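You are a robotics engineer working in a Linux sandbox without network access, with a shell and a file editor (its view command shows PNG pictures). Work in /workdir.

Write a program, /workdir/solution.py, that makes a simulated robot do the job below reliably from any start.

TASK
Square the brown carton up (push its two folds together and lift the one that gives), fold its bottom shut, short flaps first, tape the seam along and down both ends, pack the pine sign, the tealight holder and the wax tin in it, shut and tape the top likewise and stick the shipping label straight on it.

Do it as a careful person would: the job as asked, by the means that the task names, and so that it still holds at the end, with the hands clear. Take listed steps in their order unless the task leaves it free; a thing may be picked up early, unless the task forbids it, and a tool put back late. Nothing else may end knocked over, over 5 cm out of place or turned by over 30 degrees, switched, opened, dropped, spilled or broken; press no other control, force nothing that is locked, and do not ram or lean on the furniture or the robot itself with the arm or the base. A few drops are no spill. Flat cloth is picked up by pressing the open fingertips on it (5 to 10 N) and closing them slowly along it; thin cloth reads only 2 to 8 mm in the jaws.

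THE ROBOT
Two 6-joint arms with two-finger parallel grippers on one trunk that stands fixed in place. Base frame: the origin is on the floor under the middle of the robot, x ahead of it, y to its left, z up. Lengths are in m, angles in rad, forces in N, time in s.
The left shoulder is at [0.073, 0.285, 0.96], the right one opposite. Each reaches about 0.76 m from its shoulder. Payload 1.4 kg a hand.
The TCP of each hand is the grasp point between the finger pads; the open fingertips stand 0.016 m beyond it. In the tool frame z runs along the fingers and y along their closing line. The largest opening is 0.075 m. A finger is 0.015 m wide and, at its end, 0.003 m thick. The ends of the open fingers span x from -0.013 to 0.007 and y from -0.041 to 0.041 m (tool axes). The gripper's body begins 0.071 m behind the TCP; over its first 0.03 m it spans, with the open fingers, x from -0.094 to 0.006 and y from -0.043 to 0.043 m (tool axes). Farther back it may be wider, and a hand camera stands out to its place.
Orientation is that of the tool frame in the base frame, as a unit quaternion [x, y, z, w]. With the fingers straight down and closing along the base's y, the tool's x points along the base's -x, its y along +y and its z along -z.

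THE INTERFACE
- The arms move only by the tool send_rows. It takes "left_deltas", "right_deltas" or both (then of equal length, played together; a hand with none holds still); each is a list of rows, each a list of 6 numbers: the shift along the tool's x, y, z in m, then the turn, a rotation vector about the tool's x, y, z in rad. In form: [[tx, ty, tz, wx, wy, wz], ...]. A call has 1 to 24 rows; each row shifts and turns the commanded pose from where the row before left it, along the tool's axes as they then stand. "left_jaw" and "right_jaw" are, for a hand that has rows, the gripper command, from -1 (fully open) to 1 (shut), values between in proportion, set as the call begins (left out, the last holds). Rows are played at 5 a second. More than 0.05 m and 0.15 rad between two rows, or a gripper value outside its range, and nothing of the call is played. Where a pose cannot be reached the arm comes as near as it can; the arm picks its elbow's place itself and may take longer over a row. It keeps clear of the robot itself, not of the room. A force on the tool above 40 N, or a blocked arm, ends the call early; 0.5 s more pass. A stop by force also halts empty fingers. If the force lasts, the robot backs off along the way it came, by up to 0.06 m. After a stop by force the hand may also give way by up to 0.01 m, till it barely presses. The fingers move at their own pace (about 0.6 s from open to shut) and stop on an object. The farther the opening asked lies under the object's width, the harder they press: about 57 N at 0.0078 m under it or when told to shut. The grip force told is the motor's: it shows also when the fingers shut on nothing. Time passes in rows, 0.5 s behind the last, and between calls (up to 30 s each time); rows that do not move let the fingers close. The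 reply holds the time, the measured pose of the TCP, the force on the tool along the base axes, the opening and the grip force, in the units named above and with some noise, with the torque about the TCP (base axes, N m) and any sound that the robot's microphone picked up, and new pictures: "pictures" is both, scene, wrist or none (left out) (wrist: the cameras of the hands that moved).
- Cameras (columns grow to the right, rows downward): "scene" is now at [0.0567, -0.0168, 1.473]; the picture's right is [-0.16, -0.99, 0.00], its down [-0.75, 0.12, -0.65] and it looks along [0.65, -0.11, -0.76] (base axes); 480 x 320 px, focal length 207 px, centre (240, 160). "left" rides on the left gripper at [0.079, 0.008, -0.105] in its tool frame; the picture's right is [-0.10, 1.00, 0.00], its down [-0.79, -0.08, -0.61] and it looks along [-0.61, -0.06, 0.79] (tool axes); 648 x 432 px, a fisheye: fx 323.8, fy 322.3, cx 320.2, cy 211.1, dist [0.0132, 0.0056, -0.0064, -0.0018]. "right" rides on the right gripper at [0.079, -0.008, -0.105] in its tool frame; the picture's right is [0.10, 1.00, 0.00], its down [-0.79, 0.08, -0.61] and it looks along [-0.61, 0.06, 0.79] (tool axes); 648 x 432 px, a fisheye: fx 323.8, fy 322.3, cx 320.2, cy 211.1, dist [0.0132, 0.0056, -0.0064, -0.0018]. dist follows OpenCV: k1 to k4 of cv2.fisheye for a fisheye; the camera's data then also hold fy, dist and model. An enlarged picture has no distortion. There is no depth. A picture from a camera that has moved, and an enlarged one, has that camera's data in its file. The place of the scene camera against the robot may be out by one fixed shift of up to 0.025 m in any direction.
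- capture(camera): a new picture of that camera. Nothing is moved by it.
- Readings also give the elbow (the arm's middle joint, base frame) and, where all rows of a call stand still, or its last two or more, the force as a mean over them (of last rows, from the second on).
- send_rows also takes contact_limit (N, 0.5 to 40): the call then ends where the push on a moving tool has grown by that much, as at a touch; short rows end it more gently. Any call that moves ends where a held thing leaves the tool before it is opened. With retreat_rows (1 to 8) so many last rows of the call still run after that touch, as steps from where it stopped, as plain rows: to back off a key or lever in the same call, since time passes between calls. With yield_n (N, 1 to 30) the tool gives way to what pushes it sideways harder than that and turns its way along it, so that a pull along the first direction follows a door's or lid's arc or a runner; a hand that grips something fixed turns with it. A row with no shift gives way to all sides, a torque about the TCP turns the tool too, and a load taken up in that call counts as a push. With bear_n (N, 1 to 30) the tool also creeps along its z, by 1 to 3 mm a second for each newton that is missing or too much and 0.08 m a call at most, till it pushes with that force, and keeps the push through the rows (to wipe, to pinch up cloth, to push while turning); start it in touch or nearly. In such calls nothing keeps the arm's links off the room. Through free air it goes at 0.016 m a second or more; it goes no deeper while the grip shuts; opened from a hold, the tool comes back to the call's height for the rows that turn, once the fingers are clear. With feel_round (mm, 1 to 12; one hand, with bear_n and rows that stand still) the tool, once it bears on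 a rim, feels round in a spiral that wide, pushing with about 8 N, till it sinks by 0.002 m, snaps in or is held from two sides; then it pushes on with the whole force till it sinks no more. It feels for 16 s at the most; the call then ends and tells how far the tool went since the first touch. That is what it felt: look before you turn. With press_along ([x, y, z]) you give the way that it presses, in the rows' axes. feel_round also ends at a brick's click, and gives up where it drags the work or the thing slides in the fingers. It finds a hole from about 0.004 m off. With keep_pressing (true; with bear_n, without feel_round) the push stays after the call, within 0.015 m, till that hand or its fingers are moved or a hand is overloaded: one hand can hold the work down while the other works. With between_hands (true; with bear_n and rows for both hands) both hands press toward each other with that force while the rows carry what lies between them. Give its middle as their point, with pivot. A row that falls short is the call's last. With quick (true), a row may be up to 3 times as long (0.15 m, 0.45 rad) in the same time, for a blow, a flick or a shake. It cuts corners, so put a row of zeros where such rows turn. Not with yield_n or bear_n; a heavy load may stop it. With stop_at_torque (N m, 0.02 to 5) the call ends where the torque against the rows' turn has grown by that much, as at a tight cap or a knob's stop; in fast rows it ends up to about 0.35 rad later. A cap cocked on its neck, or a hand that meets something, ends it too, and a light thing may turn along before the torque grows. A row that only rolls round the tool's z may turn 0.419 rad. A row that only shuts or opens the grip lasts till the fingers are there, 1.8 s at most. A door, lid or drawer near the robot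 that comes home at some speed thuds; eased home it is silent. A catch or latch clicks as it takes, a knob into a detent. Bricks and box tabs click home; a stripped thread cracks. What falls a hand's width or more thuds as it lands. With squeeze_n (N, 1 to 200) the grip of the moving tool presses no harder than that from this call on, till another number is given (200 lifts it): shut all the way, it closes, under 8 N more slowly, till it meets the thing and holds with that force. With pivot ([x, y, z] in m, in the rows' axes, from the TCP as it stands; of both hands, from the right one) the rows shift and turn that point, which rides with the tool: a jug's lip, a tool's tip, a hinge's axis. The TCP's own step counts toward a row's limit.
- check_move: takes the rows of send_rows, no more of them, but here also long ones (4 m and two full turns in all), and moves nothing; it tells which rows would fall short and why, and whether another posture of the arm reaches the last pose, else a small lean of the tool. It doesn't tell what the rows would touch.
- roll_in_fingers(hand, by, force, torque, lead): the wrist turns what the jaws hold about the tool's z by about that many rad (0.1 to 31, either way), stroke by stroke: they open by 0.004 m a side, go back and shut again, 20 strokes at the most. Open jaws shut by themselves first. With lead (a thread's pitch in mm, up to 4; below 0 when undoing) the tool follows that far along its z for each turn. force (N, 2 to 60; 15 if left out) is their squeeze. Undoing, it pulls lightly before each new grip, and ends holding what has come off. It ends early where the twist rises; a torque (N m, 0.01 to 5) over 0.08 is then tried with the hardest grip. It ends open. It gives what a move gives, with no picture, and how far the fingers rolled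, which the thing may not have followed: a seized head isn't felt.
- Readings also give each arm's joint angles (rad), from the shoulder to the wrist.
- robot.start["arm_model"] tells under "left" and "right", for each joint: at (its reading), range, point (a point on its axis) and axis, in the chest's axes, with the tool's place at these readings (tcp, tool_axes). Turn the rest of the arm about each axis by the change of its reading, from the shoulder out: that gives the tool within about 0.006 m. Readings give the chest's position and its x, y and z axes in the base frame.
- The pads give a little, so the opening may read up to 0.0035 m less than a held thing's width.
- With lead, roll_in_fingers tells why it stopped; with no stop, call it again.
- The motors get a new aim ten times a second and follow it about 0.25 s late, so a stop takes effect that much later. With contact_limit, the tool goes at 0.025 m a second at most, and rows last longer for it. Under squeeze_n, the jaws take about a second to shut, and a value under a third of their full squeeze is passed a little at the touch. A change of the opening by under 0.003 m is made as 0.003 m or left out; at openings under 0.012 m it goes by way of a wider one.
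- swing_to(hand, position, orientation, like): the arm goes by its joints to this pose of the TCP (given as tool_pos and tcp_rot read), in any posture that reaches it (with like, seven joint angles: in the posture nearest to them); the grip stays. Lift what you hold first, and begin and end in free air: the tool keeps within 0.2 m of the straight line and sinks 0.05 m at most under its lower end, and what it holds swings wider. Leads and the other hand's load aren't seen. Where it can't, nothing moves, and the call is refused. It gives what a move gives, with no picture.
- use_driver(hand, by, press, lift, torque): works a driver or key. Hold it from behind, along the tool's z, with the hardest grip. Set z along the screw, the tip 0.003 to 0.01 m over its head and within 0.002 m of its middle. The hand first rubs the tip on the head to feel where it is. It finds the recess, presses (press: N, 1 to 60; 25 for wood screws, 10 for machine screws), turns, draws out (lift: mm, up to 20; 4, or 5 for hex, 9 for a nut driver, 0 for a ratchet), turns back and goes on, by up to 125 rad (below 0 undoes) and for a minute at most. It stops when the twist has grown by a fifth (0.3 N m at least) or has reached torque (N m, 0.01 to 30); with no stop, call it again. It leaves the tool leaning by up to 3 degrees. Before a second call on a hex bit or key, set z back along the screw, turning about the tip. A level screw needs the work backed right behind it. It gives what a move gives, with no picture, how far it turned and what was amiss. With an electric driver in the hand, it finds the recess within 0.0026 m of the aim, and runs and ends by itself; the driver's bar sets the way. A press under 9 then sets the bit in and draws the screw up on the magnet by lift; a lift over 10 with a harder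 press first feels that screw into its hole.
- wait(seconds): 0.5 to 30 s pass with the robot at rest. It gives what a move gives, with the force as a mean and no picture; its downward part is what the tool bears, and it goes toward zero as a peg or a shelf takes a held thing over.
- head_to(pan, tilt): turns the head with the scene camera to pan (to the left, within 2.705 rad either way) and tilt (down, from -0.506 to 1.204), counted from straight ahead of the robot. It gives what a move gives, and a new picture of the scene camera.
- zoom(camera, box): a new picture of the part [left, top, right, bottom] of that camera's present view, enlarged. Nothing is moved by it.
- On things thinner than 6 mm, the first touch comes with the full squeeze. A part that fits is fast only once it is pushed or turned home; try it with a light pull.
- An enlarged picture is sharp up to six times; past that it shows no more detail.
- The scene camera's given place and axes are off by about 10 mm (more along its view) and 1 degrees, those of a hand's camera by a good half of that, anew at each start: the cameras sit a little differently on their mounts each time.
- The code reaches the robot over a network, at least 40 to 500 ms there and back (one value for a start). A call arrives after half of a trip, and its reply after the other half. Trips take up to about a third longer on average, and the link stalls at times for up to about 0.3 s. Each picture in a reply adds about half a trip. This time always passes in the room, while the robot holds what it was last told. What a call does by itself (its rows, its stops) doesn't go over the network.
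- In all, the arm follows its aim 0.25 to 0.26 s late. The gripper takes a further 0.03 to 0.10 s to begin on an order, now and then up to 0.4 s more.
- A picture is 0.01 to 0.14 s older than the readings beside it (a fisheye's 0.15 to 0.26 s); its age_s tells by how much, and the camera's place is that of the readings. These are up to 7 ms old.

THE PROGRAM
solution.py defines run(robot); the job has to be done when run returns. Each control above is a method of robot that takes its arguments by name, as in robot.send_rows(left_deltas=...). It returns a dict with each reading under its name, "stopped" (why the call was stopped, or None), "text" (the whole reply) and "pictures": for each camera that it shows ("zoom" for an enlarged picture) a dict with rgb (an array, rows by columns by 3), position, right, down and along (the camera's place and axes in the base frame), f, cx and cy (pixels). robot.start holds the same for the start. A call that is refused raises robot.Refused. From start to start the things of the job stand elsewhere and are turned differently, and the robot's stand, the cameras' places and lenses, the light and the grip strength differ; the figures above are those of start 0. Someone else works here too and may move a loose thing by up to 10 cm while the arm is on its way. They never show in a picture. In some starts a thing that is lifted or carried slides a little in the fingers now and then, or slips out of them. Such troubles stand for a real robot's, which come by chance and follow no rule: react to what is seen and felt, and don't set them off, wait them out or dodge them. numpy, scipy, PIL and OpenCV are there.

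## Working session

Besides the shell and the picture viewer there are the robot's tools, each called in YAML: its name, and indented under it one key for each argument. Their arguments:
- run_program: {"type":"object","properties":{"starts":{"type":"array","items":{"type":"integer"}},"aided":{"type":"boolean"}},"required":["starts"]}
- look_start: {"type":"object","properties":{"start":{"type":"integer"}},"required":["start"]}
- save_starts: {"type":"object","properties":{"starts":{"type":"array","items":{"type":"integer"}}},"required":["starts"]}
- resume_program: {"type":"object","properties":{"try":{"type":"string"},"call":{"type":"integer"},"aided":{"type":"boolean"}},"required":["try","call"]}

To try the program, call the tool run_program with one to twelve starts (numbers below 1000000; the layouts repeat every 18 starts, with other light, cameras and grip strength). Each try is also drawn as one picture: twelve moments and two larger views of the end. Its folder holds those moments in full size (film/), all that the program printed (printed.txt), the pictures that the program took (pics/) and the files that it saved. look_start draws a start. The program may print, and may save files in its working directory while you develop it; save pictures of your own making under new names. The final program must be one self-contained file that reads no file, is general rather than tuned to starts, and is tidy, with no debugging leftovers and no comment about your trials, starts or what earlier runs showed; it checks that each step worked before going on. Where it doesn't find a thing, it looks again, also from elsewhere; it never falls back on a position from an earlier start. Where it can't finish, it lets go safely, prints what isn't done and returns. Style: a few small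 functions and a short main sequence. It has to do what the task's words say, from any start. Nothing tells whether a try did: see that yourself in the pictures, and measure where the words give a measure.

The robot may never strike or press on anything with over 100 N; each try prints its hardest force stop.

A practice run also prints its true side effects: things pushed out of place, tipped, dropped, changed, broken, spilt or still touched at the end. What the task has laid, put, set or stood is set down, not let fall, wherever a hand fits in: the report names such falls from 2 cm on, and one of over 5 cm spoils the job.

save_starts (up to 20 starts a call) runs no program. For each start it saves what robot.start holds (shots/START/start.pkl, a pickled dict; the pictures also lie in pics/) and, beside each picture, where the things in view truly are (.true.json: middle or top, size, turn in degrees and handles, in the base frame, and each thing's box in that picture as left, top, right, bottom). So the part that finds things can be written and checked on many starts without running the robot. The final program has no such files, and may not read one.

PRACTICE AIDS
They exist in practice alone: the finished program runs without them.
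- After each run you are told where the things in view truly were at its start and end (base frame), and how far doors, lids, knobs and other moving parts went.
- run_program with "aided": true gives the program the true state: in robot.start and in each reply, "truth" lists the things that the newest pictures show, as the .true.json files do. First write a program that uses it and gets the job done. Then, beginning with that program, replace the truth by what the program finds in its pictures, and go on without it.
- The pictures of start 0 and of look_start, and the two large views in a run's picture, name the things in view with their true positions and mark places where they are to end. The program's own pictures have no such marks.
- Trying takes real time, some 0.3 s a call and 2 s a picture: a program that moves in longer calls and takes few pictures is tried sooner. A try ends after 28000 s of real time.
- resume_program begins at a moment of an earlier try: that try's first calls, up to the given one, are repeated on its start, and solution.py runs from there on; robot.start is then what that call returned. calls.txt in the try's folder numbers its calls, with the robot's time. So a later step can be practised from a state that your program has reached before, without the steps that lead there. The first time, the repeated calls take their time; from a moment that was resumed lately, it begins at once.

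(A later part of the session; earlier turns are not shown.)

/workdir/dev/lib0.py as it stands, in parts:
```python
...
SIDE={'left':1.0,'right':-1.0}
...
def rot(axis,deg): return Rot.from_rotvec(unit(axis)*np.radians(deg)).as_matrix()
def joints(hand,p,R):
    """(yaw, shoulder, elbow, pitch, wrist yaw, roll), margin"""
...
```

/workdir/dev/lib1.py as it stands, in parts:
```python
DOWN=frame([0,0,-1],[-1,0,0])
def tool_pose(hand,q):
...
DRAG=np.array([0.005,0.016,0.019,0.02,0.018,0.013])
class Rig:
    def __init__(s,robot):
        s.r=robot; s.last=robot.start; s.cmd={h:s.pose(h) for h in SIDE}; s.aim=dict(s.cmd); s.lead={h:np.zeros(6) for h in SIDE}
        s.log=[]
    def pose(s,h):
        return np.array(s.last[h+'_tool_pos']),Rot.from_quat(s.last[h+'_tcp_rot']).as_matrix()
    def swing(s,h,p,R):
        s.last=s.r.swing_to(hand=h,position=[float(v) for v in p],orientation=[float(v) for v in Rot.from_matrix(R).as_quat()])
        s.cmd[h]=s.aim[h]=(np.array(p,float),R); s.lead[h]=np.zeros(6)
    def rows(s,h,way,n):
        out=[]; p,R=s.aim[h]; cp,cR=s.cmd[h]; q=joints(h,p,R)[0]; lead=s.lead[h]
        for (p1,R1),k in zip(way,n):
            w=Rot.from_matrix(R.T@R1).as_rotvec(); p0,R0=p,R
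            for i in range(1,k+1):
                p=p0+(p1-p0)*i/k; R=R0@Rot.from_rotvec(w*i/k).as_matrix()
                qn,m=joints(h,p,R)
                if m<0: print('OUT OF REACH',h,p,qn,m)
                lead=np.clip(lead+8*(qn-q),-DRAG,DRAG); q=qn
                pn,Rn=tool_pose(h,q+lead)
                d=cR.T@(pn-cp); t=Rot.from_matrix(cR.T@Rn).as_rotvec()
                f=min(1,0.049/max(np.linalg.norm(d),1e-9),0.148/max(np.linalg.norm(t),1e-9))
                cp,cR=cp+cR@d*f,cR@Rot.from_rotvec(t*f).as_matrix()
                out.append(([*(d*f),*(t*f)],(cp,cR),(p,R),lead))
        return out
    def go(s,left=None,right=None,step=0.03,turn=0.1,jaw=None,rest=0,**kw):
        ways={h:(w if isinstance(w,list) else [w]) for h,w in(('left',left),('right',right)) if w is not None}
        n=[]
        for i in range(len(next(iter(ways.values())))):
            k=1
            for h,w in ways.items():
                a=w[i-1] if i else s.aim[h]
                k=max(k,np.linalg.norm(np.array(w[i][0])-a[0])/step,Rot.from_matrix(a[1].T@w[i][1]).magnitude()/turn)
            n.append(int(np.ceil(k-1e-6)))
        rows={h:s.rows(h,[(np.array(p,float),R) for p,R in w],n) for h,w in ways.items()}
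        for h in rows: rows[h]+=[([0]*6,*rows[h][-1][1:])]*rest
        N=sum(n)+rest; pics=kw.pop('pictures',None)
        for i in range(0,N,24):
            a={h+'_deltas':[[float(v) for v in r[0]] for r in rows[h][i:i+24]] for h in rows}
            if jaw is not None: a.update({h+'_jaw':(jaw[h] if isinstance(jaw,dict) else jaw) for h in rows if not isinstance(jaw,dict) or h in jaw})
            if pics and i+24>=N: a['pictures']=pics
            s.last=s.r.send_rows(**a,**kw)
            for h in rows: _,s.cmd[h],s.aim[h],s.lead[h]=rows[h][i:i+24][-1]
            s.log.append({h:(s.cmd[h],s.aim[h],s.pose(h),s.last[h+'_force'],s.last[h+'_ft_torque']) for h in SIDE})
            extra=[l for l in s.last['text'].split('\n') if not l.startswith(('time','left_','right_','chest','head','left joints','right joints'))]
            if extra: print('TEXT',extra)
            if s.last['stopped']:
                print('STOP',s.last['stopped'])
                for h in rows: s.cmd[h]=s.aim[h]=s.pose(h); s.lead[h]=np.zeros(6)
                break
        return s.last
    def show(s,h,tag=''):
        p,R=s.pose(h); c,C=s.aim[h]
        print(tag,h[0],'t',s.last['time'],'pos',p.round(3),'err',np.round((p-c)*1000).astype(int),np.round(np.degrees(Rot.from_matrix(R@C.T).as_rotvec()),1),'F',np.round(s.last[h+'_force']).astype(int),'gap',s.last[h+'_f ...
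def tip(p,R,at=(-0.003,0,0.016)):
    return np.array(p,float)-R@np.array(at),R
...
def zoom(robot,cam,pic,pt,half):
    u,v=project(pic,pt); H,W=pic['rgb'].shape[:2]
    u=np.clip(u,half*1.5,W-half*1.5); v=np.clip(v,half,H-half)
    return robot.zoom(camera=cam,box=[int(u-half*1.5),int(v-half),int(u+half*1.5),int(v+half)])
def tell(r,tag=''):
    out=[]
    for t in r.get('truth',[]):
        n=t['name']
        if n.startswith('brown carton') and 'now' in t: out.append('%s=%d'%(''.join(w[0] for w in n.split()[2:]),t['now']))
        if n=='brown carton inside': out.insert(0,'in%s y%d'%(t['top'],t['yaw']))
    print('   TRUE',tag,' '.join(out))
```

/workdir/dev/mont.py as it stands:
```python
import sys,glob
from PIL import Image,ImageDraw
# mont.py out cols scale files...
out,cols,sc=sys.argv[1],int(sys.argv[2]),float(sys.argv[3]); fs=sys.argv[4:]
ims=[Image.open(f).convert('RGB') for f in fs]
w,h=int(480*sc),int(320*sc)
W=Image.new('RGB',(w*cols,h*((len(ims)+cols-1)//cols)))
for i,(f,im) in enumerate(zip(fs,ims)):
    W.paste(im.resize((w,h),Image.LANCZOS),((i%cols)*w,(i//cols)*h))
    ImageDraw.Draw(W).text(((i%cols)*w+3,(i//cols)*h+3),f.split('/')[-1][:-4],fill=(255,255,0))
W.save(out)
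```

run_program:
  starts: [1]
  aided: true

```text
start 1: the program ran to its end; ended at 33 s after 24 calls; force stops 0; side effects: order carton is still touched; picture: runs/006_start1/film.png
truly, at the start (base frame, m): pine sign middle [0.591, -0.479, 0.764], turned -143.0 degrees; brown carton inside top [0.385, 0.045, 0.818], turned -90.0 degrees; tealight holder middle [0.481, -0.409, 0.775], turned -149.0 degrees; wax tin middle [0.562, -0.354, 0.769], turned -145.0 degrees; shipping label middle [0.505, 0.407, 0.83], turned -90.0 degrees; brown carton left bottom flap middle [0.345, 0.075, 0.748], turned to 0.0 degrees (shut 90.0, open 0.0); brown carton front bottom flap middle [0.341, 0.045, 0.742], turned to 0.0 degrees (shut 90.0, open 0.0); brown carton left wall middle [0.43, 0.075, 0.748], turned to 2.0 degrees (shut 90.0, open 0.0); red tape gun middle [0.434, 0.267, 0.784], turned 0.0 degrees; brown carton left top flap middle [0.515, 0.075, 0.748], turned to 0.0 degrees (shut 90.0, open 0.0); brown carton back bottom flap middle [0.341, -0.105, 0.751], turned to 0.0 degrees (shut 90.0, open 0.0); brown carton front top flap middle [0.519, 0.045, 0.742], turned to 0.0 degrees (shut 90.0, open 0.0); brown carton back wall middle [0.43, -0.105, 0.751], turned to 178.0 degrees (shut 90.0, open 0.0); brown carton right bottom flap middle [0.345, -0.135, 0.744], turned to -0.0 degrees (shut 90.0, open 0.0); black work board middle [0.44, 0.335, 0.747], turned -90.0 degrees; brown carton right wall middle [0.43, -0.135, 0.744], turned to 2.0 degrees (shut 90.0, open 0.0)
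truly, at the end (base frame, m): pine sign middle [0.591, -0.479, 0.764], turned -143.0 degrees; brown carton inside top [0.384, 0.047, 0.818], turned -92.0 degrees; tealight holder middle [0.481, -0.409, 0.775], turned -149.0 degrees; wax tin middle [0.562, -0.354, 0.769], turned -145.0 degrees; shipping label middle [0.505, 0.407, 0.83], turned -90.0 degrees; brown carton left wall middle [0.429, 0.076, 0.748], turned to 2.0 degrees (shut 90.0, open 0.0); red tape gun middle [0.435, 0.265, 0.784], turned -1.0 degrees; brown carton left top flap middle [0.514, 0.073, 0.748], turned to 0.2 degrees (shut 90.0, open 0.0); brown carton left bottom flap middle [0.344, 0.079, 0.748], turned to 0.2 degrees (shut 90.0, open 0.0); brown carton front top flap middle [0.517, 0.043, 0.742], turned to 0.2 degrees (shut 90.0, open 0.0); brown carton front bottom flap middle [0.339, 0.049, 0.742], turned to 0.2 degrees (shut 90.0, open 0.0); black work board middle [0.44, 0.335, 0.747], turned -90.0 degrees; brown carton right wall middle [0.422, -0.134, 0.744], turned to 2.0 degrees (shut 90.0, open 0.0); brown carton back wall middle [0.423, -0.104, 0.751], turned to 178.0 degrees (shut 90.0, open 0.0); brown carton right bottom flap middle [0.337, -0.131, 0.744], turned to -0.1 degrees (shut 90.0, open 0.0); brown carton back top flap middle [0.512, -0.107, 0.751], turned to 0.5 degrees (shut 90.0, open 0.0)
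truly, parts that move: brown carton left bottom flap turns from 90 (shut) to 0 (open) degrees: 0 at the start, 0 to 0.2 on the way, 0.2 at the end; brown carton front bottom flap turns from 90 (shut) to 0 (open) degrees: 0 at the start, 0 to 0.2 on the way, 0.2 at the end; brown carton left wall turns from 90 (shut) to 0 (open) degrees: 2 at the start, 2 to 2 on the way, 2 at the end; brown carton left top flap turns from 90 (shut) to 0 (open) degrees: 0 at the start, 0 to 0.2 on the way, 0.2 at the end; brown carton back bottom flap turns from 90 (shut) to 0 (open) degrees: 0 at the start, 0 to 0 on the way, 0 at the end; brown carton front top flap turns from 90 (shut) to 0 (open) degrees: 0 at the start, 0 to 0.2 on the way, 0.2 at the end; brown carton back wall turns from 90 (shut) to 0 (open) degrees: 178 at the start, 178 to 178 on the way, 178 at the end; brown carton right bottom flap turns from 90 (shut) to 0 (open) degrees: -0 at the start, -0.1 to -0 on the way, -0.1 at the end
p 0.0
 r t 5.1 pos [ 0.424 -0.232  0.784] err [-3 -1 -1] [-0.9  0.3  0.2] F [ 1 -1  2] gap 0.0
 l t 7.0 pos [0.428 0.174 0.76 ] err [1 3 8] [ 1.  -0.4  0.6] F [0 2 8] gap 0.0
 r t 7.0 pos [ 0.426 -0.232  0.756] err [-1 -1  4] [-0.8  0.1  0.2] F [1 0 6] gap 0.0
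   TRUE  in[0.385, 0.045, 0.818] y-90 rw=2 lw=2 rbf=0 bw=178 lbf=0 ltf=0 bbf=0 btf=0 fbf=0
 l t 9.5 pos [0.43  0.15  0.755] err [3 5 1] [ 1.1 -0.8  0.1] F [-8  3  3] gap 0.0
 r t 9.5 pos [ 0.426 -0.228  0.756] err [ -1 -28   2] [-4.9  0.2 -0.7] F [-2 -8  5] gap 0.0
   TRUE  in[0.386, 0.045, 0.818] y-90 lw=2 rw=2 lbf=0 ltf=0 bw=178 rbf=0 fbf=0 ftf=0 bbf=0 btf=0
 l t 11.5 pos [0.43  0.151 0.755] err [3 6 1] [ 1.5 -0.9  0.2] F [-9  4  4] gap 0.0
 r t 11.5 pos [ 0.423 -0.213  0.766] err [ -4 -14 -12] [-3.4  0.8 -0.2] F [-1 -4 -5] gap 0.0
   TRUE 10 in[0.386, 0.048, 0.821] y-90 lw=2 rw=2 bw=178 rbf=0 lbf=0 ltf=0 bbf=0 fbf=0 ftf=0 btf=0
 l t 14.0 pos [0.43  0.152 0.755] err [3 6 1] [ 1.5 -0.9  0.3] F [-8  3  4] gap 0.0
 r t 14.0 pos [ 0.425 -0.209  0.804] err [ -2 -21 -11] [-4.4  1.  -0.4] F [ 0 -6 -5] gap 0.0
   TRUE 25 in[0.387, 0.056, 0.831] y-90 lw=2 rw=2 bw=178 rbf=0 lbf=0 ltf=0 bbf=0 fbf=0 ftf=0 btf=0
 l t 16.8 pos [0.43  0.152 0.755] err [3 6 1] [ 1.6 -0.8  0.4] F [-9  5  4] gap 0.0
 r t 16.8 pos [ 0.424 -0.2    0.845] err [ -3 -39 -13] [-7.9  1.1 -0.5] F [ -1 -10  -3] gap 0.0
   TRUE 45 in[0.387, 0.067, 0.842] y-90 lw=2 rw=2 bw=178 lbf=0 rbf=0 ltf=0 fbf=0 bbf=0 ftf=0 btf=0
 l t 19.6 pos [0.431 0.153 0.755] err [4 7 1] [ 1.8 -0.8  0.4] F [-6  6  4] gap 0.0
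 r t 19.6 pos [ 0.423 -0.187  0.874] err [ -4 -65 -14] [-13.3   1.6  -0.6] F [ -1 -15  -1] gap 0.0
   TRUE 65 in[0.387, 0.077, 0.849] y-90 lw=2 rw=2 bw=178 lbf=0 rbf=0 ltf=0 fbf=0 bbf=0 ftf=0 btf=0
 l t 21.9 pos [0.431 0.155 0.754] err [ 4 10  0] [ 2.2 -0.8  0.4] F [-7  6  5] gap 0.0
 r t 21.9 pos [ 0.421 -0.176  0.893] err [ -6 -87  -6] [-17.5   1.7  -1. ] F [ -8 -21   4] gap 0.0
   TRUE 80 in[0.387, 0.086, 0.853] y-91 lw=2 rw=2 bw=178 lbf=0 rbf=0 ltf=0 fbf=0 bbf=0 ftf=0 btf=0
 l t 23.7 pos [0.431 0.156 0.754] err [ 4 11  0] [ 2.3 -0.9  0.3] F [-7  5  6] gap 0.0
 r t 23.7 pos [ 0.42  -0.168  0.905] err [  -7 -103    3] [-20.2   1.4  -0.9] F [-11 -25   5] gap 0.0
   TRUE 90 in[0.386, 0.091, 0.855] y-91 lw=2 rw=2 bw=178 lbf=0 rbf=0 ltf=0 fbf=0 bbf=0 ftf=0 btf=0
   TRUE free in[0.384, 0.048, 0.818] y-92 lw=2 ltf=0 lbf=0 ftf=0 fbf=0 rw=2 bw=178 rbf=0 btf=0
   TRUE free in[0.384, 0.047, 0.818] y-92 lw=2 ltf=0 lbf=0 ftf=0 fbf=0 rw=2 bw=178 rbf=0 btf=0
```

```bash
cd /workdir; d=$(ls -d runs/* | tail -1); cat $d/printed.txt | head -30; python3 dev/mont.py pics/a.png 4 0.9 $d/pics/*zoom.png
```

```text
 l t 2.1 pos [0.417 0.189 0.892] err [-10  13  -4] [3.5 2.7 3.3] F [-8  2 -1] gap 0.075
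 r t 3.3 pos [ 0.415 -0.238  0.895] err [-12  -2   0] [-1.5  0.6  3. ] F [-8  0 -2] gap 0.075
 l t 5.1 pos [0.427 0.175 0.784] err [ 0  4 -1] [ 1.1 -0.   0.6] F [0 2 3] gap 0.0
 r t 5.1 pos [ 0.424 -0.232  0.784] err [-3 -1 -1] [-0.9  0.3  0.2] F [ 1 -1  2] gap 0.0
 l t 7.0 pos [0.428 0.174 0.76 ] err [1 3 8] [ 1.  -0.4  0.6] F [0 2 8] gap 0.0
 r t 7.0 pos [ 0.426 -0.232  0.756] err [-1 -1  4] [-0.8  0.1  0.2] F [1 0 6] gap 0.0
   TRUE  in[0.385, 0.045, 0.818] y-90 rw=2 lw=2 rbf=0 bw=178 lbf=0 ltf=0 bbf=0 btf=0 fbf=0
 l t 9.5 pos [0.43  0.15  0.755] err [3 5 1] [ 1.1 -0.8  0.1] F [-8  3  3] gap 0.0
 r t 9.5 pos [ 0.426 -0.228  0.756] err [ -1 -28   2] [-4.9  0.2 -0.7] F [-2 -8  5] gap 0.0
   TRUE  in[0.386, 0.045, 0.818] y-90 lw=2 rw=2 lbf=0 ltf=0 bw=178 rbf=0 fbf=0 ftf=0 bbf=0 btf=0
 l t 11.5 pos [0.43  0.151 0.755] err [3 6 1] [ 1.5 -0.9  0.2] F [-9  4  4] gap 0.0
 r t 11.5 pos [ 0.423 -0.213  0.766] err [ -4 -14 -12] [-3.4  0.8 -0.2] F [-1 -4 -5] gap 0.0
   TRUE 10 in[0.386, 0.048, 0.821] y-90 lw=2 rw=2 bw=178 rbf=0 lbf=0 ltf=0 bbf=0 fbf=0 ftf=0 btf=0
 l t 14.0 pos [0.43  0.152 0.755] err [3 6 1] [ 1.5 -0.9  0.3] F [-8  3  4] gap 0.0
 r t 14.0 pos [ 0.425 -0.209  0.804] err [ -2 -21 -11] [-4.4  1.  -0.4] F [ 0 -6 -5] gap 0.0
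   TRUE 25 in[0.387, 0.056, 0.831] y-90 lw=2 rw=2 bw=178 rbf=0 lbf=0 ltf=0 bbf=0 fbf=0 ftf=0 btf=0
 l t 16.8 pos [0.43  0.152 0.755] err [3 6 1] [ 1.6 -0.8  0.4] F [-9  5  4] gap 0.0
 r t 16.8 pos [ 0.424 -0.2    0.845] err [ -3 -39 -13] [-7.9  1.1 -0.5] F [ -1 -10  -3] gap 0.0
   TRUE 45 in[0.387, 0.067, 0.842] y-90 lw=2 rw=2 bw=178 lbf=0 rbf=0 ltf=0 fbf=0 bbf=0 ftf=0 btf=0
 l t 19.6 pos [0.431 0.153 0.755] err [4 7 1] [ 1.8 -0.8  0.4] F [-6  6  4] gap 0.0
 r t 19.6 pos [ 0.423 -0.187  0.874] err [ -4 -65 -14] [-13.3   1.6  -0.6] F [ -1 -15  -1] gap 0.0
   TRUE 65 in[0.387, 0.077, 0.849] y-90 lw=2 rw=2 bw=178 lbf=0 rbf=0 ltf=0 fbf=0 bbf=0 ftf=0 btf=0
 l t 21.9 pos [0.431 0.155 0.754] err [ 4 10  0] [ 2.2 -0.8  0.4] F [-7  6  5] gap 0.0
 r t 21.9 pos [ 0.421 -0.176  0.893] err [ -6 -87  -6] [-17.5   1.7  -1. ] F [ -8 -21   4] gap 0.0
   TRUE 80 in[0.387, 0.086, 0.853] y-91 lw=2 rw=2 bw=178 lbf=0 rbf=0 ltf=0 fbf=0 bbf=0 ftf=0 btf=0
 l t 23.7 pos [0.431 0.156 0.754] err [ 4 11  0] [ 2.3 -0.9  0.3] F [-7  5  6] gap 0.0
 r t 23.7 pos [ 0.42  -0.168  0.905] err [  -7 -103    3] [-20.2   1.4  -0.9] F [-11 -25   5] gap 0.0
   TRUE 90 in[0.386, 0.091, 0.855] y-91 lw=2 rw=2 bw=178 lbf=0 rbf=0 ltf=0 fbf=0 bbf=0 ftf=0 btf=0
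   TRUE free in[0.384, 0.048, 0.818] y-92 lw=2 ltf=0 lbf=0 ftf=0 fbf=0 rw=2 bw=178 rbf=0 btf=0
   TRUE free in[0.384, 0.047, 0.818] y-92 lw=2 ltf=0 lbf=0 ftf=0 fbf=0 rw=2 bw=178 rbf=0 btf=0
```

View /workdir/pics/a.png

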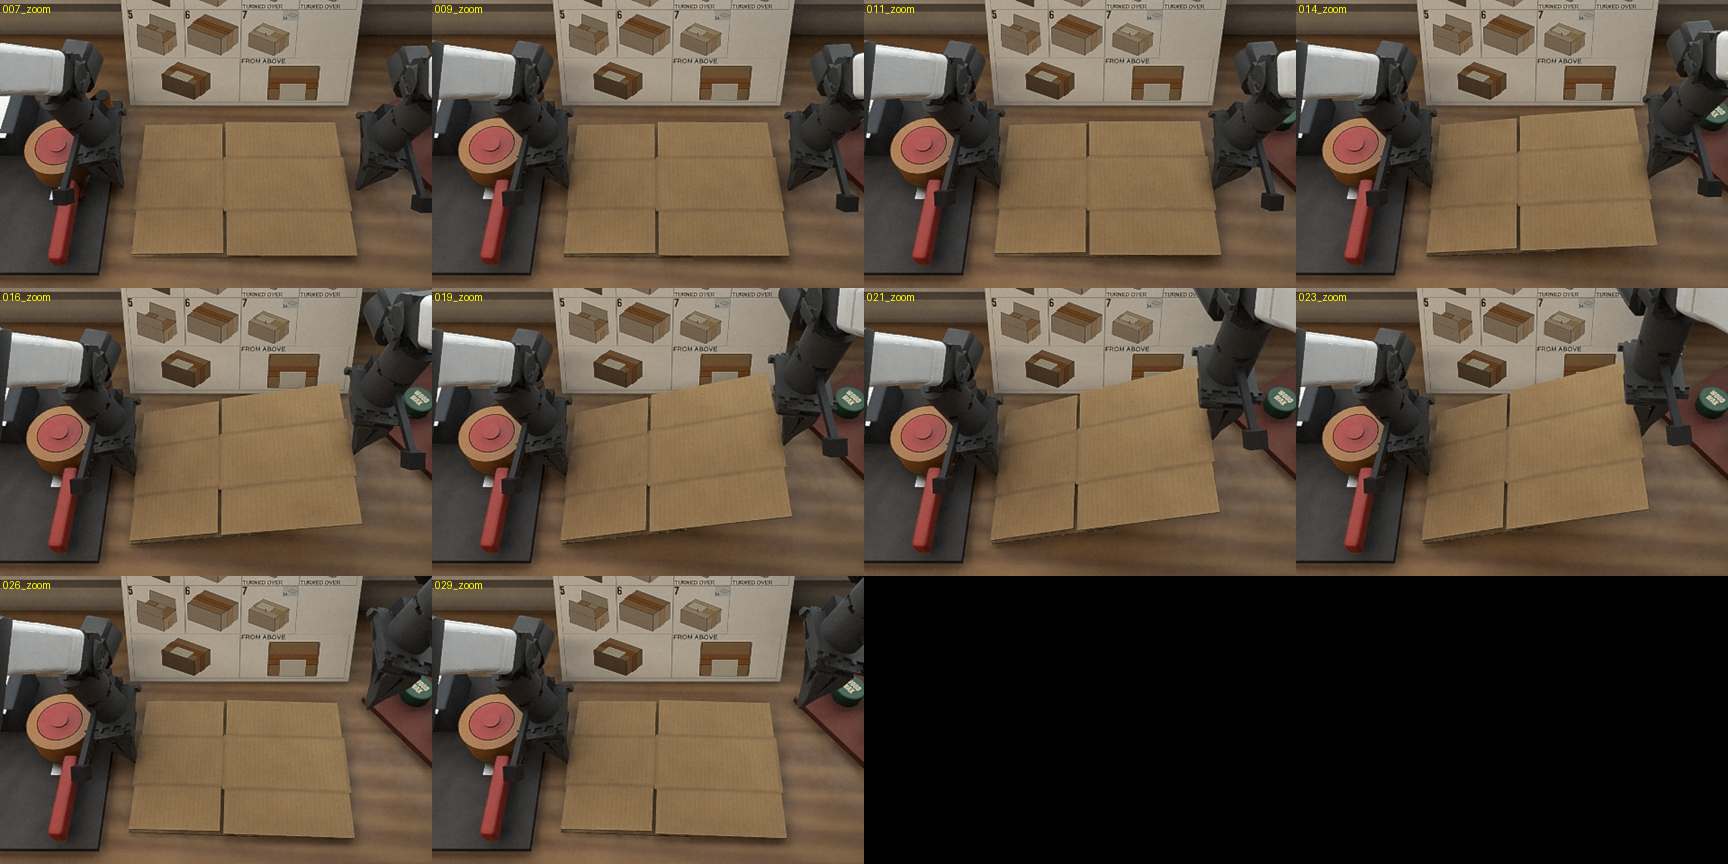

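```bash
cd /workdir; python3 - <<'E'
s=open('dev/lib1.py').read()
s=s.replace("class Rig:","""STIFF=np.array([80,80,80,10,10,10.])
def jacobian(h,q,at=(0,0,0)):
    p,R=tool_pose(h,q); J=np.zeros((3,6))
    for i in range(6):
        p1,R1=tool_pose(h,q+1e-4*np.eye(6)[i]); J[:,i]=(p1+R1@at-p-R@at)/1e-4
    return J
class Rig:""")
s=s.replace("        s.log=[]\n","        s.log=[]; s.push={h:np.zeros(3) for h in SIDE}; s.at={h:np.array([-0.003,0,0.014]) for h in SIDE}\n")
s=s.replace("lead=s.lead[h]\n        for (p1,R1),k in zip(way,n):\n            w=Rot.from_matrix(R.T@R1).as_rotvec(); p0,R0=p,R\n","lead=s.lead[h]; F=s.push[h]\n        for (p1,R1,*F1),k in zip(way,n):\n            w=Rot.from_matrix(R.T@R1).as_rotvec(); p0,R0,F0=p,R,F; F1=np.array(F1[0],float) if F1 else np.zeros(3)\n")
s=s.replace("                pn,Rn=tool_pose(h,q+lead)\n","                F=F0+(F1-F0)*i/k\n                pn,Rn=tool_pose(h,q+lead+(jacobian(h,q,s.at[h]).T@F/STIFF if F.any() else 0))\n")
s=s.replace("(p,R),lead))","(p,R),lead,F))")
s=s.replace("/turn)\n","/turn,np.linalg.norm((np.array(w[i][2]) if len(w[i])>2 else 0)-(s.push[h] if not i else np.array(a[2]) if len(a)>2 else np.zeros(3)))/2.5)\n")
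s=s.replace("[(np.array(p,float),R) for p,R in w]","[(np.array(p,float),*R) for p,*R in w]")
s=s.replace("_,s.cmd[h],s.aim[h],s.lead[h]=","_,s.cmd[h],s.aim[h],s.lead[h],s.push[h]=")
s=s.replace("s.cmd[h]=s.aim[h]=s.pose(h); s.lead[h]=np.zeros(6)","s.cmd[h]=s.aim[h]=s.pose(h); s.lead[h]=np.zeros(6); s.push[h]=np.zeros(3)")
s=s.replace("out.append('%s=%d'%","out.append('%s=%.0f'%")
open('dev/lib1.py','w').write(s)
E
cat > dev/e3.py <<'E'
import pickle
def run(robot):
    g=Rig(robot)
    pic=robot.head_to(pan=0.0,tilt=1.0)['pictures']['scene']
    def look(tag=''): tell(zoom(robot,'scene',pic,[0.43,0.0,0.82],75),tag)
    X,Z=0.43,0.741
    RL=rot([1,0,0],-3)@DOWN; RR=rot([1,0,0],12)@DOWN
    g.swing('left',*tip([X,0.17,0.88],RL))
    g.swing('right',*tip([X,-0.23,0.88],RR))
    g.go(left=tip([X,0.165,0.77],RL),right=tip([X,-0.225,0.77],RR),jaw=1,rest=2)
    g.go(left=tip([X,0.165,Z-0.004],RL),right=tip([X,-0.225,Z-0.004],RR),step=0.008,rest=2); g.show('left'); g.show('right')
    for F in (5,12,20,28,34):
        g.go(left=(*tip([X,0.15,Z],RL),[0,-F,-2]),right=(*tip([X,-0.218,Z],RR),[0,F,-1]),step=0.005,rest=3); g.show('left'); g.show('right')
        look(F)
    for z in (0.015,0.03,0.05):
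        g.go(left=(*tip([X,0.15,Z],RL),[0,-F,-2]),right=(*tip([X,-0.218,Z+z],RR),[0,F,3]),step=0.005,rest=3); g.show('left'); g.show('right')
        look(z)
    pickle.dump(g.log,open('log.pkl','wb'))
E
cat dev/lib0.py dev/lib1.py dev/e3.py > solution.py
cat > dev/last.sh <<'E'
# usage: last.sh cols scale [glob]
cd /workdir; d=$(ls -d runs/* | tail -1); echo $d; python3 dev/mont.py pics/a.png ${1:-4} ${2:-0.8} $d/pics/${3:-*zoom.png}
E
```

```text
(no output)
```

run_program:
  starts: [1]
  aided: true

```text
start 1: the program ran to its end; ended at 28 s after 21 calls; force stops 0; side effects: order carton right is still touched; order carton left is still touched; picture: runs/007_start1/film.png
truly, at the start (base frame, m): pine sign middle [0.591, -0.479, 0.764], turned -143.0 degrees; brown carton inside top [0.385, 0.045, 0.818], turned -90.0 degrees; tealight holder middle [0.481, -0.409, 0.775], turned -149.0 degrees; wax tin middle [0.562, -0.354, 0.769], turned -145.0 degrees; shipping label middle [0.505, 0.407, 0.83], turned -90.0 degrees; brown carton left bottom flap middle [0.345, 0.075, 0.748], turned to 0.0 degrees (shut 90.0, open 0.0); brown carton front bottom flap middle [0.341, 0.045, 0.742], turned to 0.0 degrees (shut 90.0, open 0.0); brown carton left wall middle [0.43, 0.075, 0.748], turned to 2.0 degrees (shut 90.0, open 0.0); red tape gun middle [0.434, 0.267, 0.784], turned 0.0 degrees; brown carton left top flap middle [0.515, 0.075, 0.748], turned to 0.0 degrees (shut 90.0, open 0.0); brown carton back bottom flap middle [0.341, -0.105, 0.751], turned to 0.0 degrees (shut 90.0, open 0.0); brown carton front top flap middle [0.519, 0.045, 0.742], turned to 0.0 degrees (shut 90.0, open 0.0); brown carton back wall middle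 [0.43, -0.105, 0.751], turned to 178.0 degrees (shut 90.0, open 0.0); brown carton right bottom flap middle [0.345, -0.135, 0.744], turned to -0.0 degrees (shut 90.0, open 0.0); black work board middle [0.44, 0.335, 0.747], turned -90.0 degrees; brown carton right wall middle [0.43, -0.135, 0.744], turned to 2.0 degrees (shut 90.0, open 0.0)
truly, at the end (base frame, m): pine sign middle [0.591, -0.479, 0.764], turned -143.0 degrees; brown carton inside top [0.385, 0.055, 0.834], turned -90.0 degrees; tealight holder middle [0.481, -0.409, 0.775], turned -149.0 degrees; wax tin middle [0.562, -0.354, 0.769], turned -145.0 degrees; shipping label middle [0.505, 0.407, 0.83], turned -90.0 degrees; brown carton left wall middle [0.43, 0.074, 0.76], turned to 2.0 degrees (shut 90.0, open 0.0); brown carton right wall middle [0.429, -0.135, 0.789], turned to 2.0 degrees (shut 90.0, open 0.0); brown carton back wall middle [0.429, -0.104, 0.79], turned to 178.0 degrees (shut 90.0, open 0.0); brown carton left bottom flap middle [0.345, 0.074, 0.76], turned to 0.0 degrees (shut 90.0, open 0.0); brown carton left top flap middle [0.515, 0.073, 0.76], turned to 0.0 degrees (shut 90.0, open 0.0); brown carton right bottom flap middle [0.344, -0.134, 0.788], turned to -0.0 degrees (shut 90.0, open 0.0); red tape gun middle [0.434, 0.267, 0.784], turned 0.0 degrees; brown carton front bottom flap middle [0.341, 0.043, 0.758], turned to 0.0 degrees (shut 90.0, open 0.0); brown carton front top flap middle [0.518, 0.042, 0.758], turned to 0.0 degrees (shut 90.0, open 0.0); brown carton back bottom flap middle [0.34, -0.103, 0.79], turned to 0.0 degrees (shut 90.0, open 0.0); brown carton back top flap middle [0.518, -0.104, 0.79], turned to 0.0 degrees (shut 90.0, open 0.0)
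truly, parts that move: brown carton left bottom flap turns from 90 (shut) to 0 (open) degrees: 0 at the start, 0 to 0 on the way, 0 at the end; brown carton front bottom flap turns from 90 (shut) to 0 (open) degrees: 0 at the start, 0 to 0 on the way, 0 at the end; brown carton left wall turns from 90 (shut) to 0 (open) degrees: 2 at the start, 2 to 2 on the way, 2 at the end; brown carton left top flap turns from 90 (shut) to 0 (open) degrees: 0 at the start, 0 to 0 on the way, 0 at the end; brown carton back bottom flap turns from 90 (shut) to 0 (open) degrees: 0 at the start, 0 to 0 on the way, 0 at the end; brown carton front top flap turns from 90 (shut) to 0 (open) degrees: 0 at the start, 0 to 0 on the way, 0 at the end; brown carton back wall turns from 90 (shut) to 0 (open) degrees: 178 at the start, 178 to 178 on the way, 178 at the end; brown carton right bottom flap turns from 90 (shut) to 0 (open) degrees: -0 at the start, -0 to -0 on the way, -0 at the end
9] y-90 lw=2 rw=2 bw=178 rbf=-0 lbf=0 ltf=0 bbf=0 fbf=0 ftf=0 btf=0
 l t 15.1 pos [0.43  0.134 0.76 ] err [  3 -17   4] [-3.  -1.2 -0.4] F [-8 27  2] gap 0.0
 r t 15.1 pos [ 0.425 -0.21   0.76 ] err [-2 12  3] [2.2 0.4 0.7] F [ -1 -25  -2] gap 0.0
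   TRUE 28 in[0.385, 0.042, 0.819] y-90 lw=2 rw=2 bw=178 rbf=-0 lbf=0 ltf=0 bbf=0 fbf=0 ftf=0 btf=0
TEXT ['stops so far: 1', 'stopped in row 5 (right hand): the arm was blocked (hand on something outside); the commanded pose is now the measured one']
STOP stopped in row 5 (right hand): the arm was blocked (hand on something outside); the commanded pose is now the measured one
 l t 16.7 pos [0.429 0.141 0.76 ] err [0 0 0] [0. 0. 0.] F [1 1 0] gap 0.0
 r t 16.7 pos [ 0.424 -0.216  0.759] err [0 0 0] [0. 0. 0.] F [ 0 -3 -1] gap 0.0
   TRUE 34 in[0.385, 0.042, 0.819] y-90 lw=2 rw=2 bw=178 rbf=-0 lbf=0 ltf=0 bbf=0 fbf=0 ftf=0 btf=0
TEXT ['stops so far: 2', 'stopped in row 16 (right hand): the arm was blocked (hand on something outside); the commanded pose is now the measured one']
STOP stopped in row 16 (right hand): the arm was blocked (hand on something outside); the commanded pose is now the measured one
 l t 20.4 pos [0.429 0.14  0.76 ] err [0 0 0] [0. 0. 0.] F [2 2 2] gap 0.0
 r t 20.4 pos [ 0.423 -0.215  0.772] err [0 0 0] [0. 0. 0.] F [ 0 -2  0] gap 0.0
   TRUE 0.015 in[0.385, 0.045, 0.822] y-90 lw=2 rw=2 bw=178 rbf=-0 lbf=0 ltf=0 bbf=0 fbf=0 ftf=0 btf=0
TEXT ['stops so far: 3', 'stopped in row 16 (right hand): the arm was blocked (hand on something outside); the commanded pose is now the measured one']
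STOP stopped in row 16 (right hand): the arm was blocked (hand on something outside); the commanded pose is now the measured one
 l t 24.2 pos [0.429 0.141 0.76 ] err [0 0 0] [0. 0. 0.] F [2 2 1] gap 0.0
 r t 24.2 pos [ 0.423 -0.214  0.792] err [0 0 0] [0. 0. 0.] F [-1 -3  0] gap 0.0
   TRUE 0.03 in[0.385, 0.05, 0.828] y-90 lw=2 rw=2 bw=178 lbf=0 rbf=-0 ltf=0 bbf=0 fbf=0 ftf=0 btf=0
TEXT ['stops so far: 4', 'stopped in row 16 (right hand): the arm was blocked (hand on something outside); the commanded pose is now the measured one']
STOP stopped in row 16 (right hand): the arm was blocked (hand on something outside); the commanded pose is now the measured one
 l t 28.0 pos [0.429 0.142 0.76 ] err [0 0 0] [0. 0. 0.] F [1 2 1] gap 0.0
 r t 28.0 pos [ 0.423 -0.211  0.814] err [0 0 0] [0. 0. 0.] F [ 0 -2  0] gap 0.0
   TRUE 0.05 in[0.385, 0.055, 0.834] y-90 lw=2 rw=2 bw=178 lbf=0 ltf=0 rbf=-0 fbf=0 ftf=0 bbf=0 btf=0
```

```bash
cd /workdir; cat > dev/e4.py <<'E'
def run(robot):
    g=Rig(robot)
    def view(h,p,R,pts,half=40):
        print(joints(h,np.array(p),R))
        r=g.go(**{h:(p,R)},rest=3,pictures='wrist'); g.show(h)
        for q in pts: zoom(robot,h,r['pictures'][h],q,half)
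    R=rot([0,1,0],-35)@DOWN
    g.swing('left',[0.34,0.15,0.9],R)
    g.swing('right',[0.34,-0.21,0.9],R)
    view('left',[0.32,0.15,0.80],R,[[0.305,0.15,0.745],[0.38,0.15,0.745]])
    view('left',[0.32,0.17,0.80],R,[[0.305,0.15,0.745],[0.38,0.15,0.745]])
    view('left',[0.32,-0.02,0.80],R,[[0.305,0.0,0.745],[0.305,-0.06,0.745]])
    g.go(left=([0.34,0.15,0.9],R))
    view('right',[0.32,-0.21,0.80],R,[[0.305,-0.21,0.745],[0.38,-0.21,0.745]])
    view('right',[0.32,-0.26,0.80],R,[[0.305,-0.21,0.745],[0.38,-0.21,0.745]])
    view('right',[0.38,-0.22,0.79],rot([0,0,1],70)@rot([0,1,0],-10)@DOWN,[[0.38,-0.21,0.745],[0.43,-0.21,0.745]])
E
cat dev/lib0.py dev/lib1.py dev/e4.py > solution.py
```

```text
(no output)
```

run_program:
  starts: [1]

```text
start 1: the program ran to its end; ended at 18 s after 21 calls; force stops 0; side effects: none; picture: runs/008_start1/film.png
truly, at the start (base frame, m): pine sign middle [0.591, -0.479, 0.764], turned -143.0 degrees; brown carton inside top [0.385, 0.045, 0.818], turned -90.0 degrees; tealight holder middle [0.481, -0.409, 0.775], turned -149.0 degrees; wax tin middle [0.562, -0.354, 0.769], turned -145.0 degrees; shipping label middle [0.505, 0.407, 0.83], turned -90.0 degrees; brown carton left bottom flap middle [0.345, 0.075, 0.748], turned to 0.0 degrees (shut 90.0, open 0.0); brown carton front bottom flap middle [0.341, 0.045, 0.742], turned to 0.0 degrees (shut 90.0, open 0.0); brown carton left wall middle [0.43, 0.075, 0.748], turned to 2.0 degrees (shut 90.0, open 0.0); red tape gun middle [0.434, 0.267, 0.784], turned 0.0 degrees; brown carton left top flap middle [0.515, 0.075, 0.748], turned to 0.0 degrees (shut 90.0, open 0.0); brown carton back bottom flap middle [0.341, -0.105, 0.751], turned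 to 0.0 degrees (shut 90.0, open 0.0); brown carton front top flap middle [0.519, 0.045, 0.742], turned to 0.0 degrees (shut 90.0, open 0.0); brown carton back wall middle [0.43, -0.105, 0.751], turned to 178.0 degrees (shut 90.0, open 0.0); brown carton right bottom flap middle [0.345, -0.135, 0.744], turned to -0.0 degrees (shut 90.0, open 0.0); black work board middle [0.44, 0.335, 0.747], turned -90.0 degrees; brown carton right wall middle [0.43, -0.135, 0.744], turned to 2.0 degrees (shut 90.0, open 0.0)
truly, at the end (base frame, m): brown carton middle [0.43, 0.045, 0.742], turned -90.0 degrees; pine sign middle [0.591, -0.479, 0.764], turned -143.0 degrees; brown carton inside top [0.385, 0.045, 0.818], turned -90.0 degrees; tealight holder middle [0.481, -0.409, 0.775], turned -149.0 degrees; wax tin middle [0.562, -0.354, 0.769], turned -145.0 degrees; shipping label middle [0.505, 0.407, 0.83], turned -90.0 degrees; brown carton right bottom flap middle [0.345, -0.135, 0.744], turned to -0.0 degrees (shut 90.0, open 0.0); brown carton right wall middle [0.43, -0.135, 0.744], turned to 2.0 degrees (shut 90.0, open 0.0); brown carton back bottom flap middle [0.341, -0.105, 0.751], turned to 0.0 degrees (shut 90.0, open 0.0); brown carton back wall middle [0.43, -0.105, 0.751], turned to 178.0 degrees (shut 90.0, open 0.0); brown carton right top flap middle [0.515, -0.135, 0.744], turned to -0.0 degrees (shut 90.0, open 0.0); brown carton left bottom flap middle [0.345, 0.075, 0.748], turned to 0.0 degrees (shut 90.0, open 0.0); brown carton back top flap middle [0.519, -0.105, 0.751], turned to 0.0 degrees (shut 90.0, open 0.0); brown carton front bottom flap middle [0.341, 0.045, 0.742], turned to 0.0 degrees (shut 90.0, open 0.0); brown carton left wall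 middle [0.43, 0.075, 0.748], turned to 2.0 degrees (shut 90.0, open 0.0); red tape gun middle [0.434, 0.267, 0.784], turned 0.0 degrees
truly, parts that move: brown carton left bottom flap turns from 90 (shut) to 0 (open) degrees: 0 at the start, 0 to 0 on the way, 0 at the end; brown carton front bottom flap turns from 90 (shut) to 0 (open) degrees: 0 at the start, 0 to 0 on the way, 0 at the end; brown carton left wall turns from 90 (shut) to 0 (open) degrees: 2 at the start, 2 to 2 on the way, 2 at the end; brown carton left top flap turns from 90 (shut) to 0 (open) degrees: 0 at the start, 0 to 0 on the way, 0 at the end; brown carton back bottom flap turns from 90 (shut) to 0 (open) degrees: 0 at the start, 0 to 0 on the way, 0 at the end; brown carton front top flap turns from 90 (shut) to 0 (open) degrees: 0 at the start, 0 to 0 on the way, 0 at the end; brown carton back wall turns from 90 (shut) to 0 (open) degrees: 178 at the start, 178 to 178 on the way, 178 at the end; brown carton right bottom flap turns from 90 (shut) to 0 (open) degrees: -0 at the start, -0 to -0 on the way, -0 at the end
(array([-0.6418,  0.1339,  2.5652, -0.0687,  0.3505, -0.5493]), np.float64(0.48879138194460703))
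TEXT ["left hand out of reach, approached as far as the arm can: row 4 (row 4: the arm would meet the robot's body; short by 0.012 m and 0.0 rad)"]
 l t 4.1 pos [0.317 0.153 0.808] err [-3  3  8] [ 0.6  1.5 -0. ] F [1 1 3] gap 0.075
(array([-0.5747,  0.0945,  2.6168, -0.1011,  0.3171, -0.4878]), np.float64(0.4372006423162538))
 l t 5.6 pos [0.321 0.17  0.81 ] err [ 1  0 10] [0.1 0.1 0. ] F [ 4 -5 -1] gap 0.075
(array([-1.0106,  0.5333,  1.9476,  0.3046,  0.5074, -0.9173]), np.float64(1.0286030980799497))
 l t 8.4 pos [ 0.322 -0.02   0.814] err [ 2  0 14] [-0.1  0.1 -0. ] F [-2  7  2] gap 0.075
(array([ 0.4215,  0.0252,  2.7025, -0.1546, -0.2369,  0.352 ]), np.float64(0.351537038522058))
TEXT ["right hand out of reach, approached as far as the arm can: row 4 (row 4: the arm would meet the robot's body; short by 0.012 m and 0.0 rad)"]
 r t 11.9 pos [ 0.309 -0.218  0.807] err [-11  -8   7] [-1.5  3.4  0.1] F [ 1 -2 14] gap 0.075
(array([ 0.1967, -0.0341,  2.7702, -0.1963, -0.1123,  0.1618]), np.float64(0.2837689791504938))
 r t 13.7 pos [ 0.32  -0.26   0.809] err [0 0 9] [0.  0.4 0.3] F [ 6  2 -1] gap 0.075
(array([ 0.2804,  0.459 ,  2.0481,  0.531 ,  0.1408, -0.934 ]), np.float64(1.0049611376899141))
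 r t 17.6 pos [ 0.383 -0.22   0.803] err [ 3  0 13] [ 0.2 -0.3 -0.1] F [-6 -3  0] gap 0.075
```

```bash
cd /workdir; sh dev/last.sh 3 1.1
```

```text
runs/008_start1
```

View /workdir/pics/a.png

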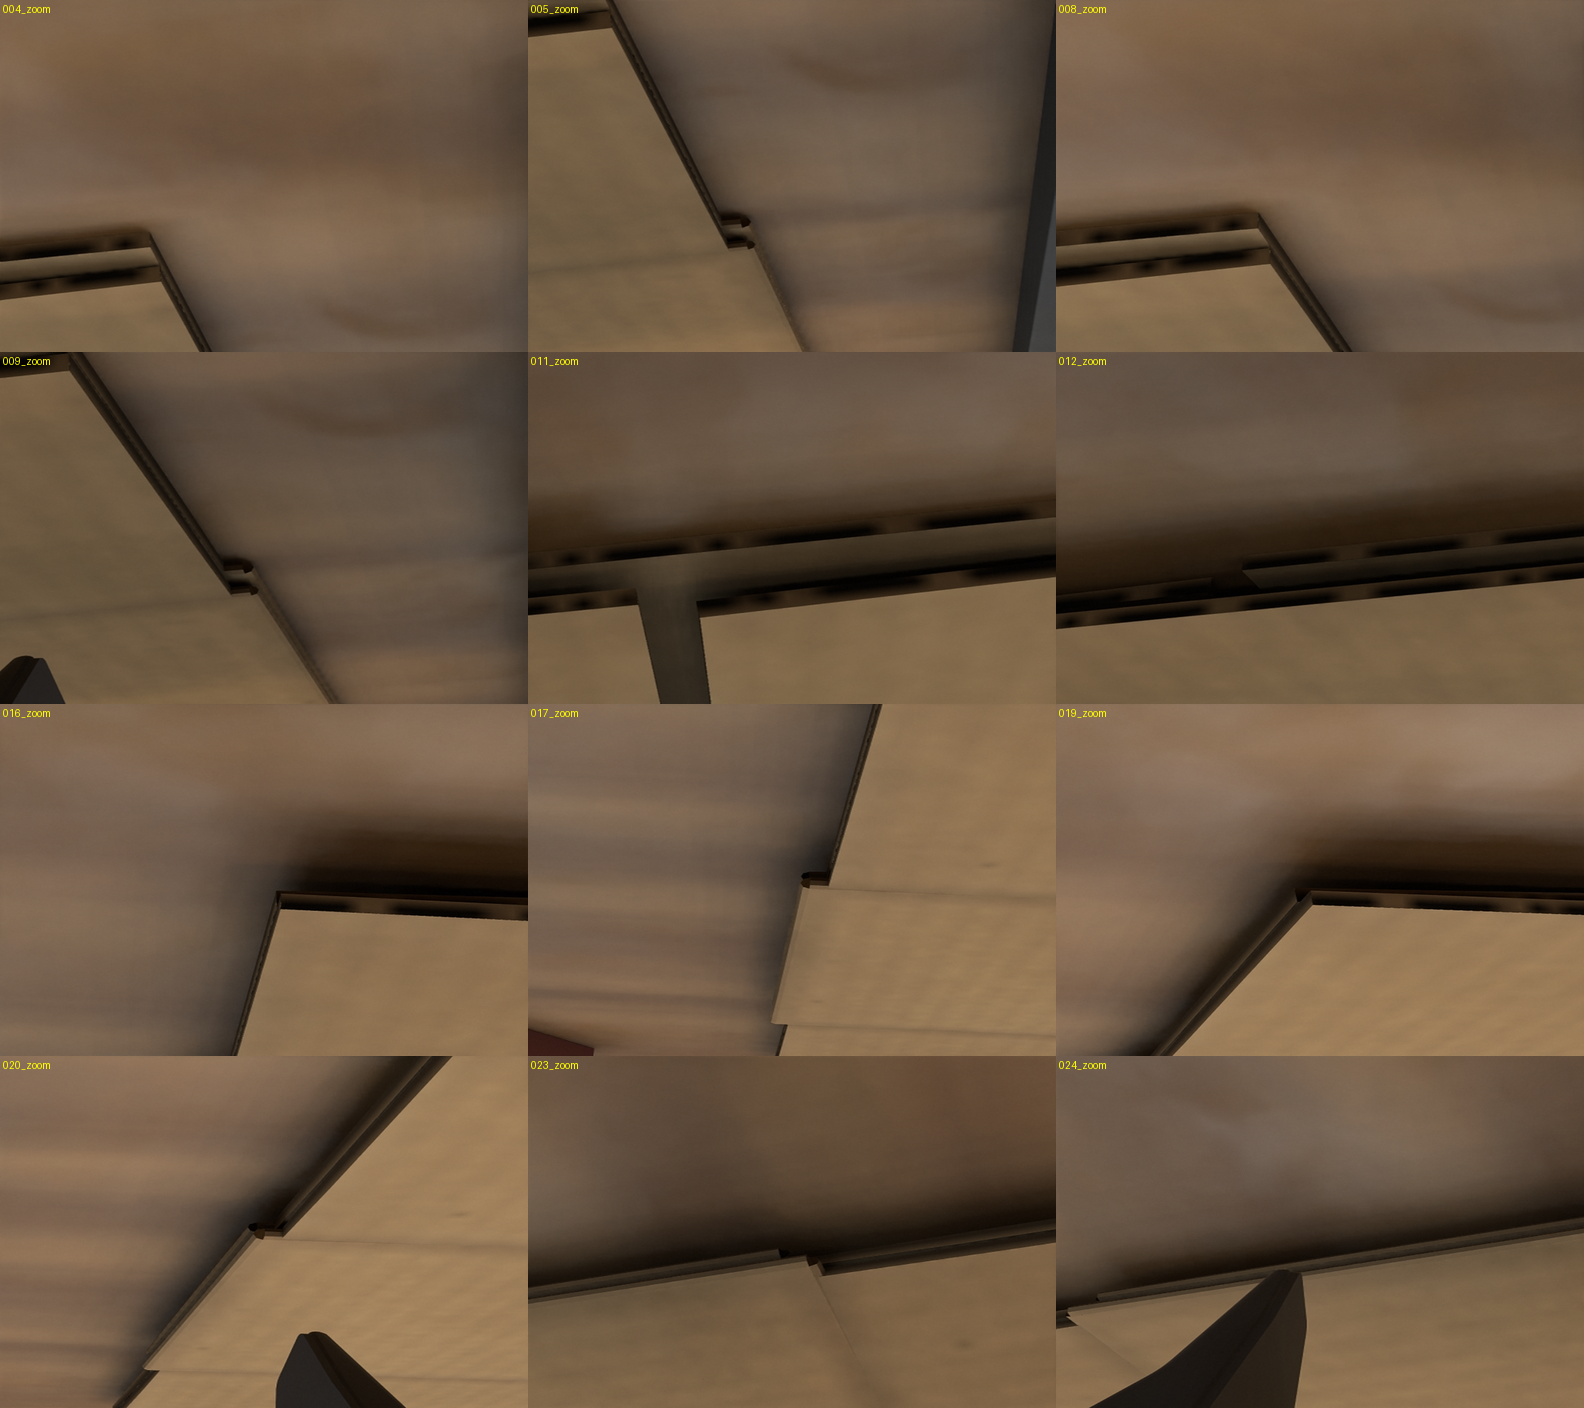

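```bash
cd /workdir; sed -i "s/'%s=%.0f'/'%s=%.1f'/" dev/lib1.py; cat > dev/e3.py <<'E'
def run(robot):
    g=Rig(robot)
    pic=robot.head_to(pan=-0.3,tilt=1.0)['pictures']['scene']
    def look(tag=''):
        r=zoom(robot,'scene',pic,[0.43,-0.17,0.80],65)
        th={t['name']:t for t in r['truth']}
        print('  ',tag,[(n[13:],t['now']) for n,t in th.items() if 'wall' in n],th['brown carton inside'])
        return th['brown carton inside']
    Z=0.741
    g.swing('left',*tip([0.43,0.04,0.88],DOWN))
    g.swing('right',*tip([0.42,-0.35,0.88],DOWN))
    for tl,tr in ((20,20),(0,0),(25,0),(0,25),(40,30)):
        t=look('start'); Y=rot([0,0,1],t['yaw']+90); s=Y[:,1]; c=np.array([*t['top'][:2],Z])+Y[:,0]*0.045
        A=c+0.105*s; C=c-0.255*s; up=np.array([0,0,1.])
        RL=Y@rot([1,0,0],-tl)@DOWN; RR=Y@rot([1,0,0],tr)@DOWN
        g.go(left=tip(A+0.012*s+0.04*up,RL),right=tip(C-0.01*s+0.04*up,RR),jaw=1,rest=2)
        g.go(left=(*tip(A+0.012*s,RL),-3*up),right=(*tip(C-0.01*s,RR),-3*up),step=0.008,rest=2)
        F=24
        g.go(left=(*tip(A+0.003*s,RL),-F*s-3*up),right=(*tip(C-0.003*s,RR),F*s-up),step=0.005,rest=3); g.show('left'); g.show('right')
        g.go(left=(*tip(A+0.003*s,RL),-F*s-3*up),right=(*tip(C-0.003*s+0.025*up,RR),F*s+3*up),step=0.004,rest=3); g.show('left'); g.show('right')
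        look((tl,tr))
        g.go(left=(*tip(A+0.003*s,RL),-3*up),right=(*tip(C-0.003*s,RR),-up),step=0.005,rest=1)
        g.go(left=tip(A+0.012*s+0.04*up,RL),right=tip(C-0.01*s+0.04*up,RR))
E
cat dev/lib0.py dev/lib1.py dev/e3.py > solution.py
```

```text
(no output)
```

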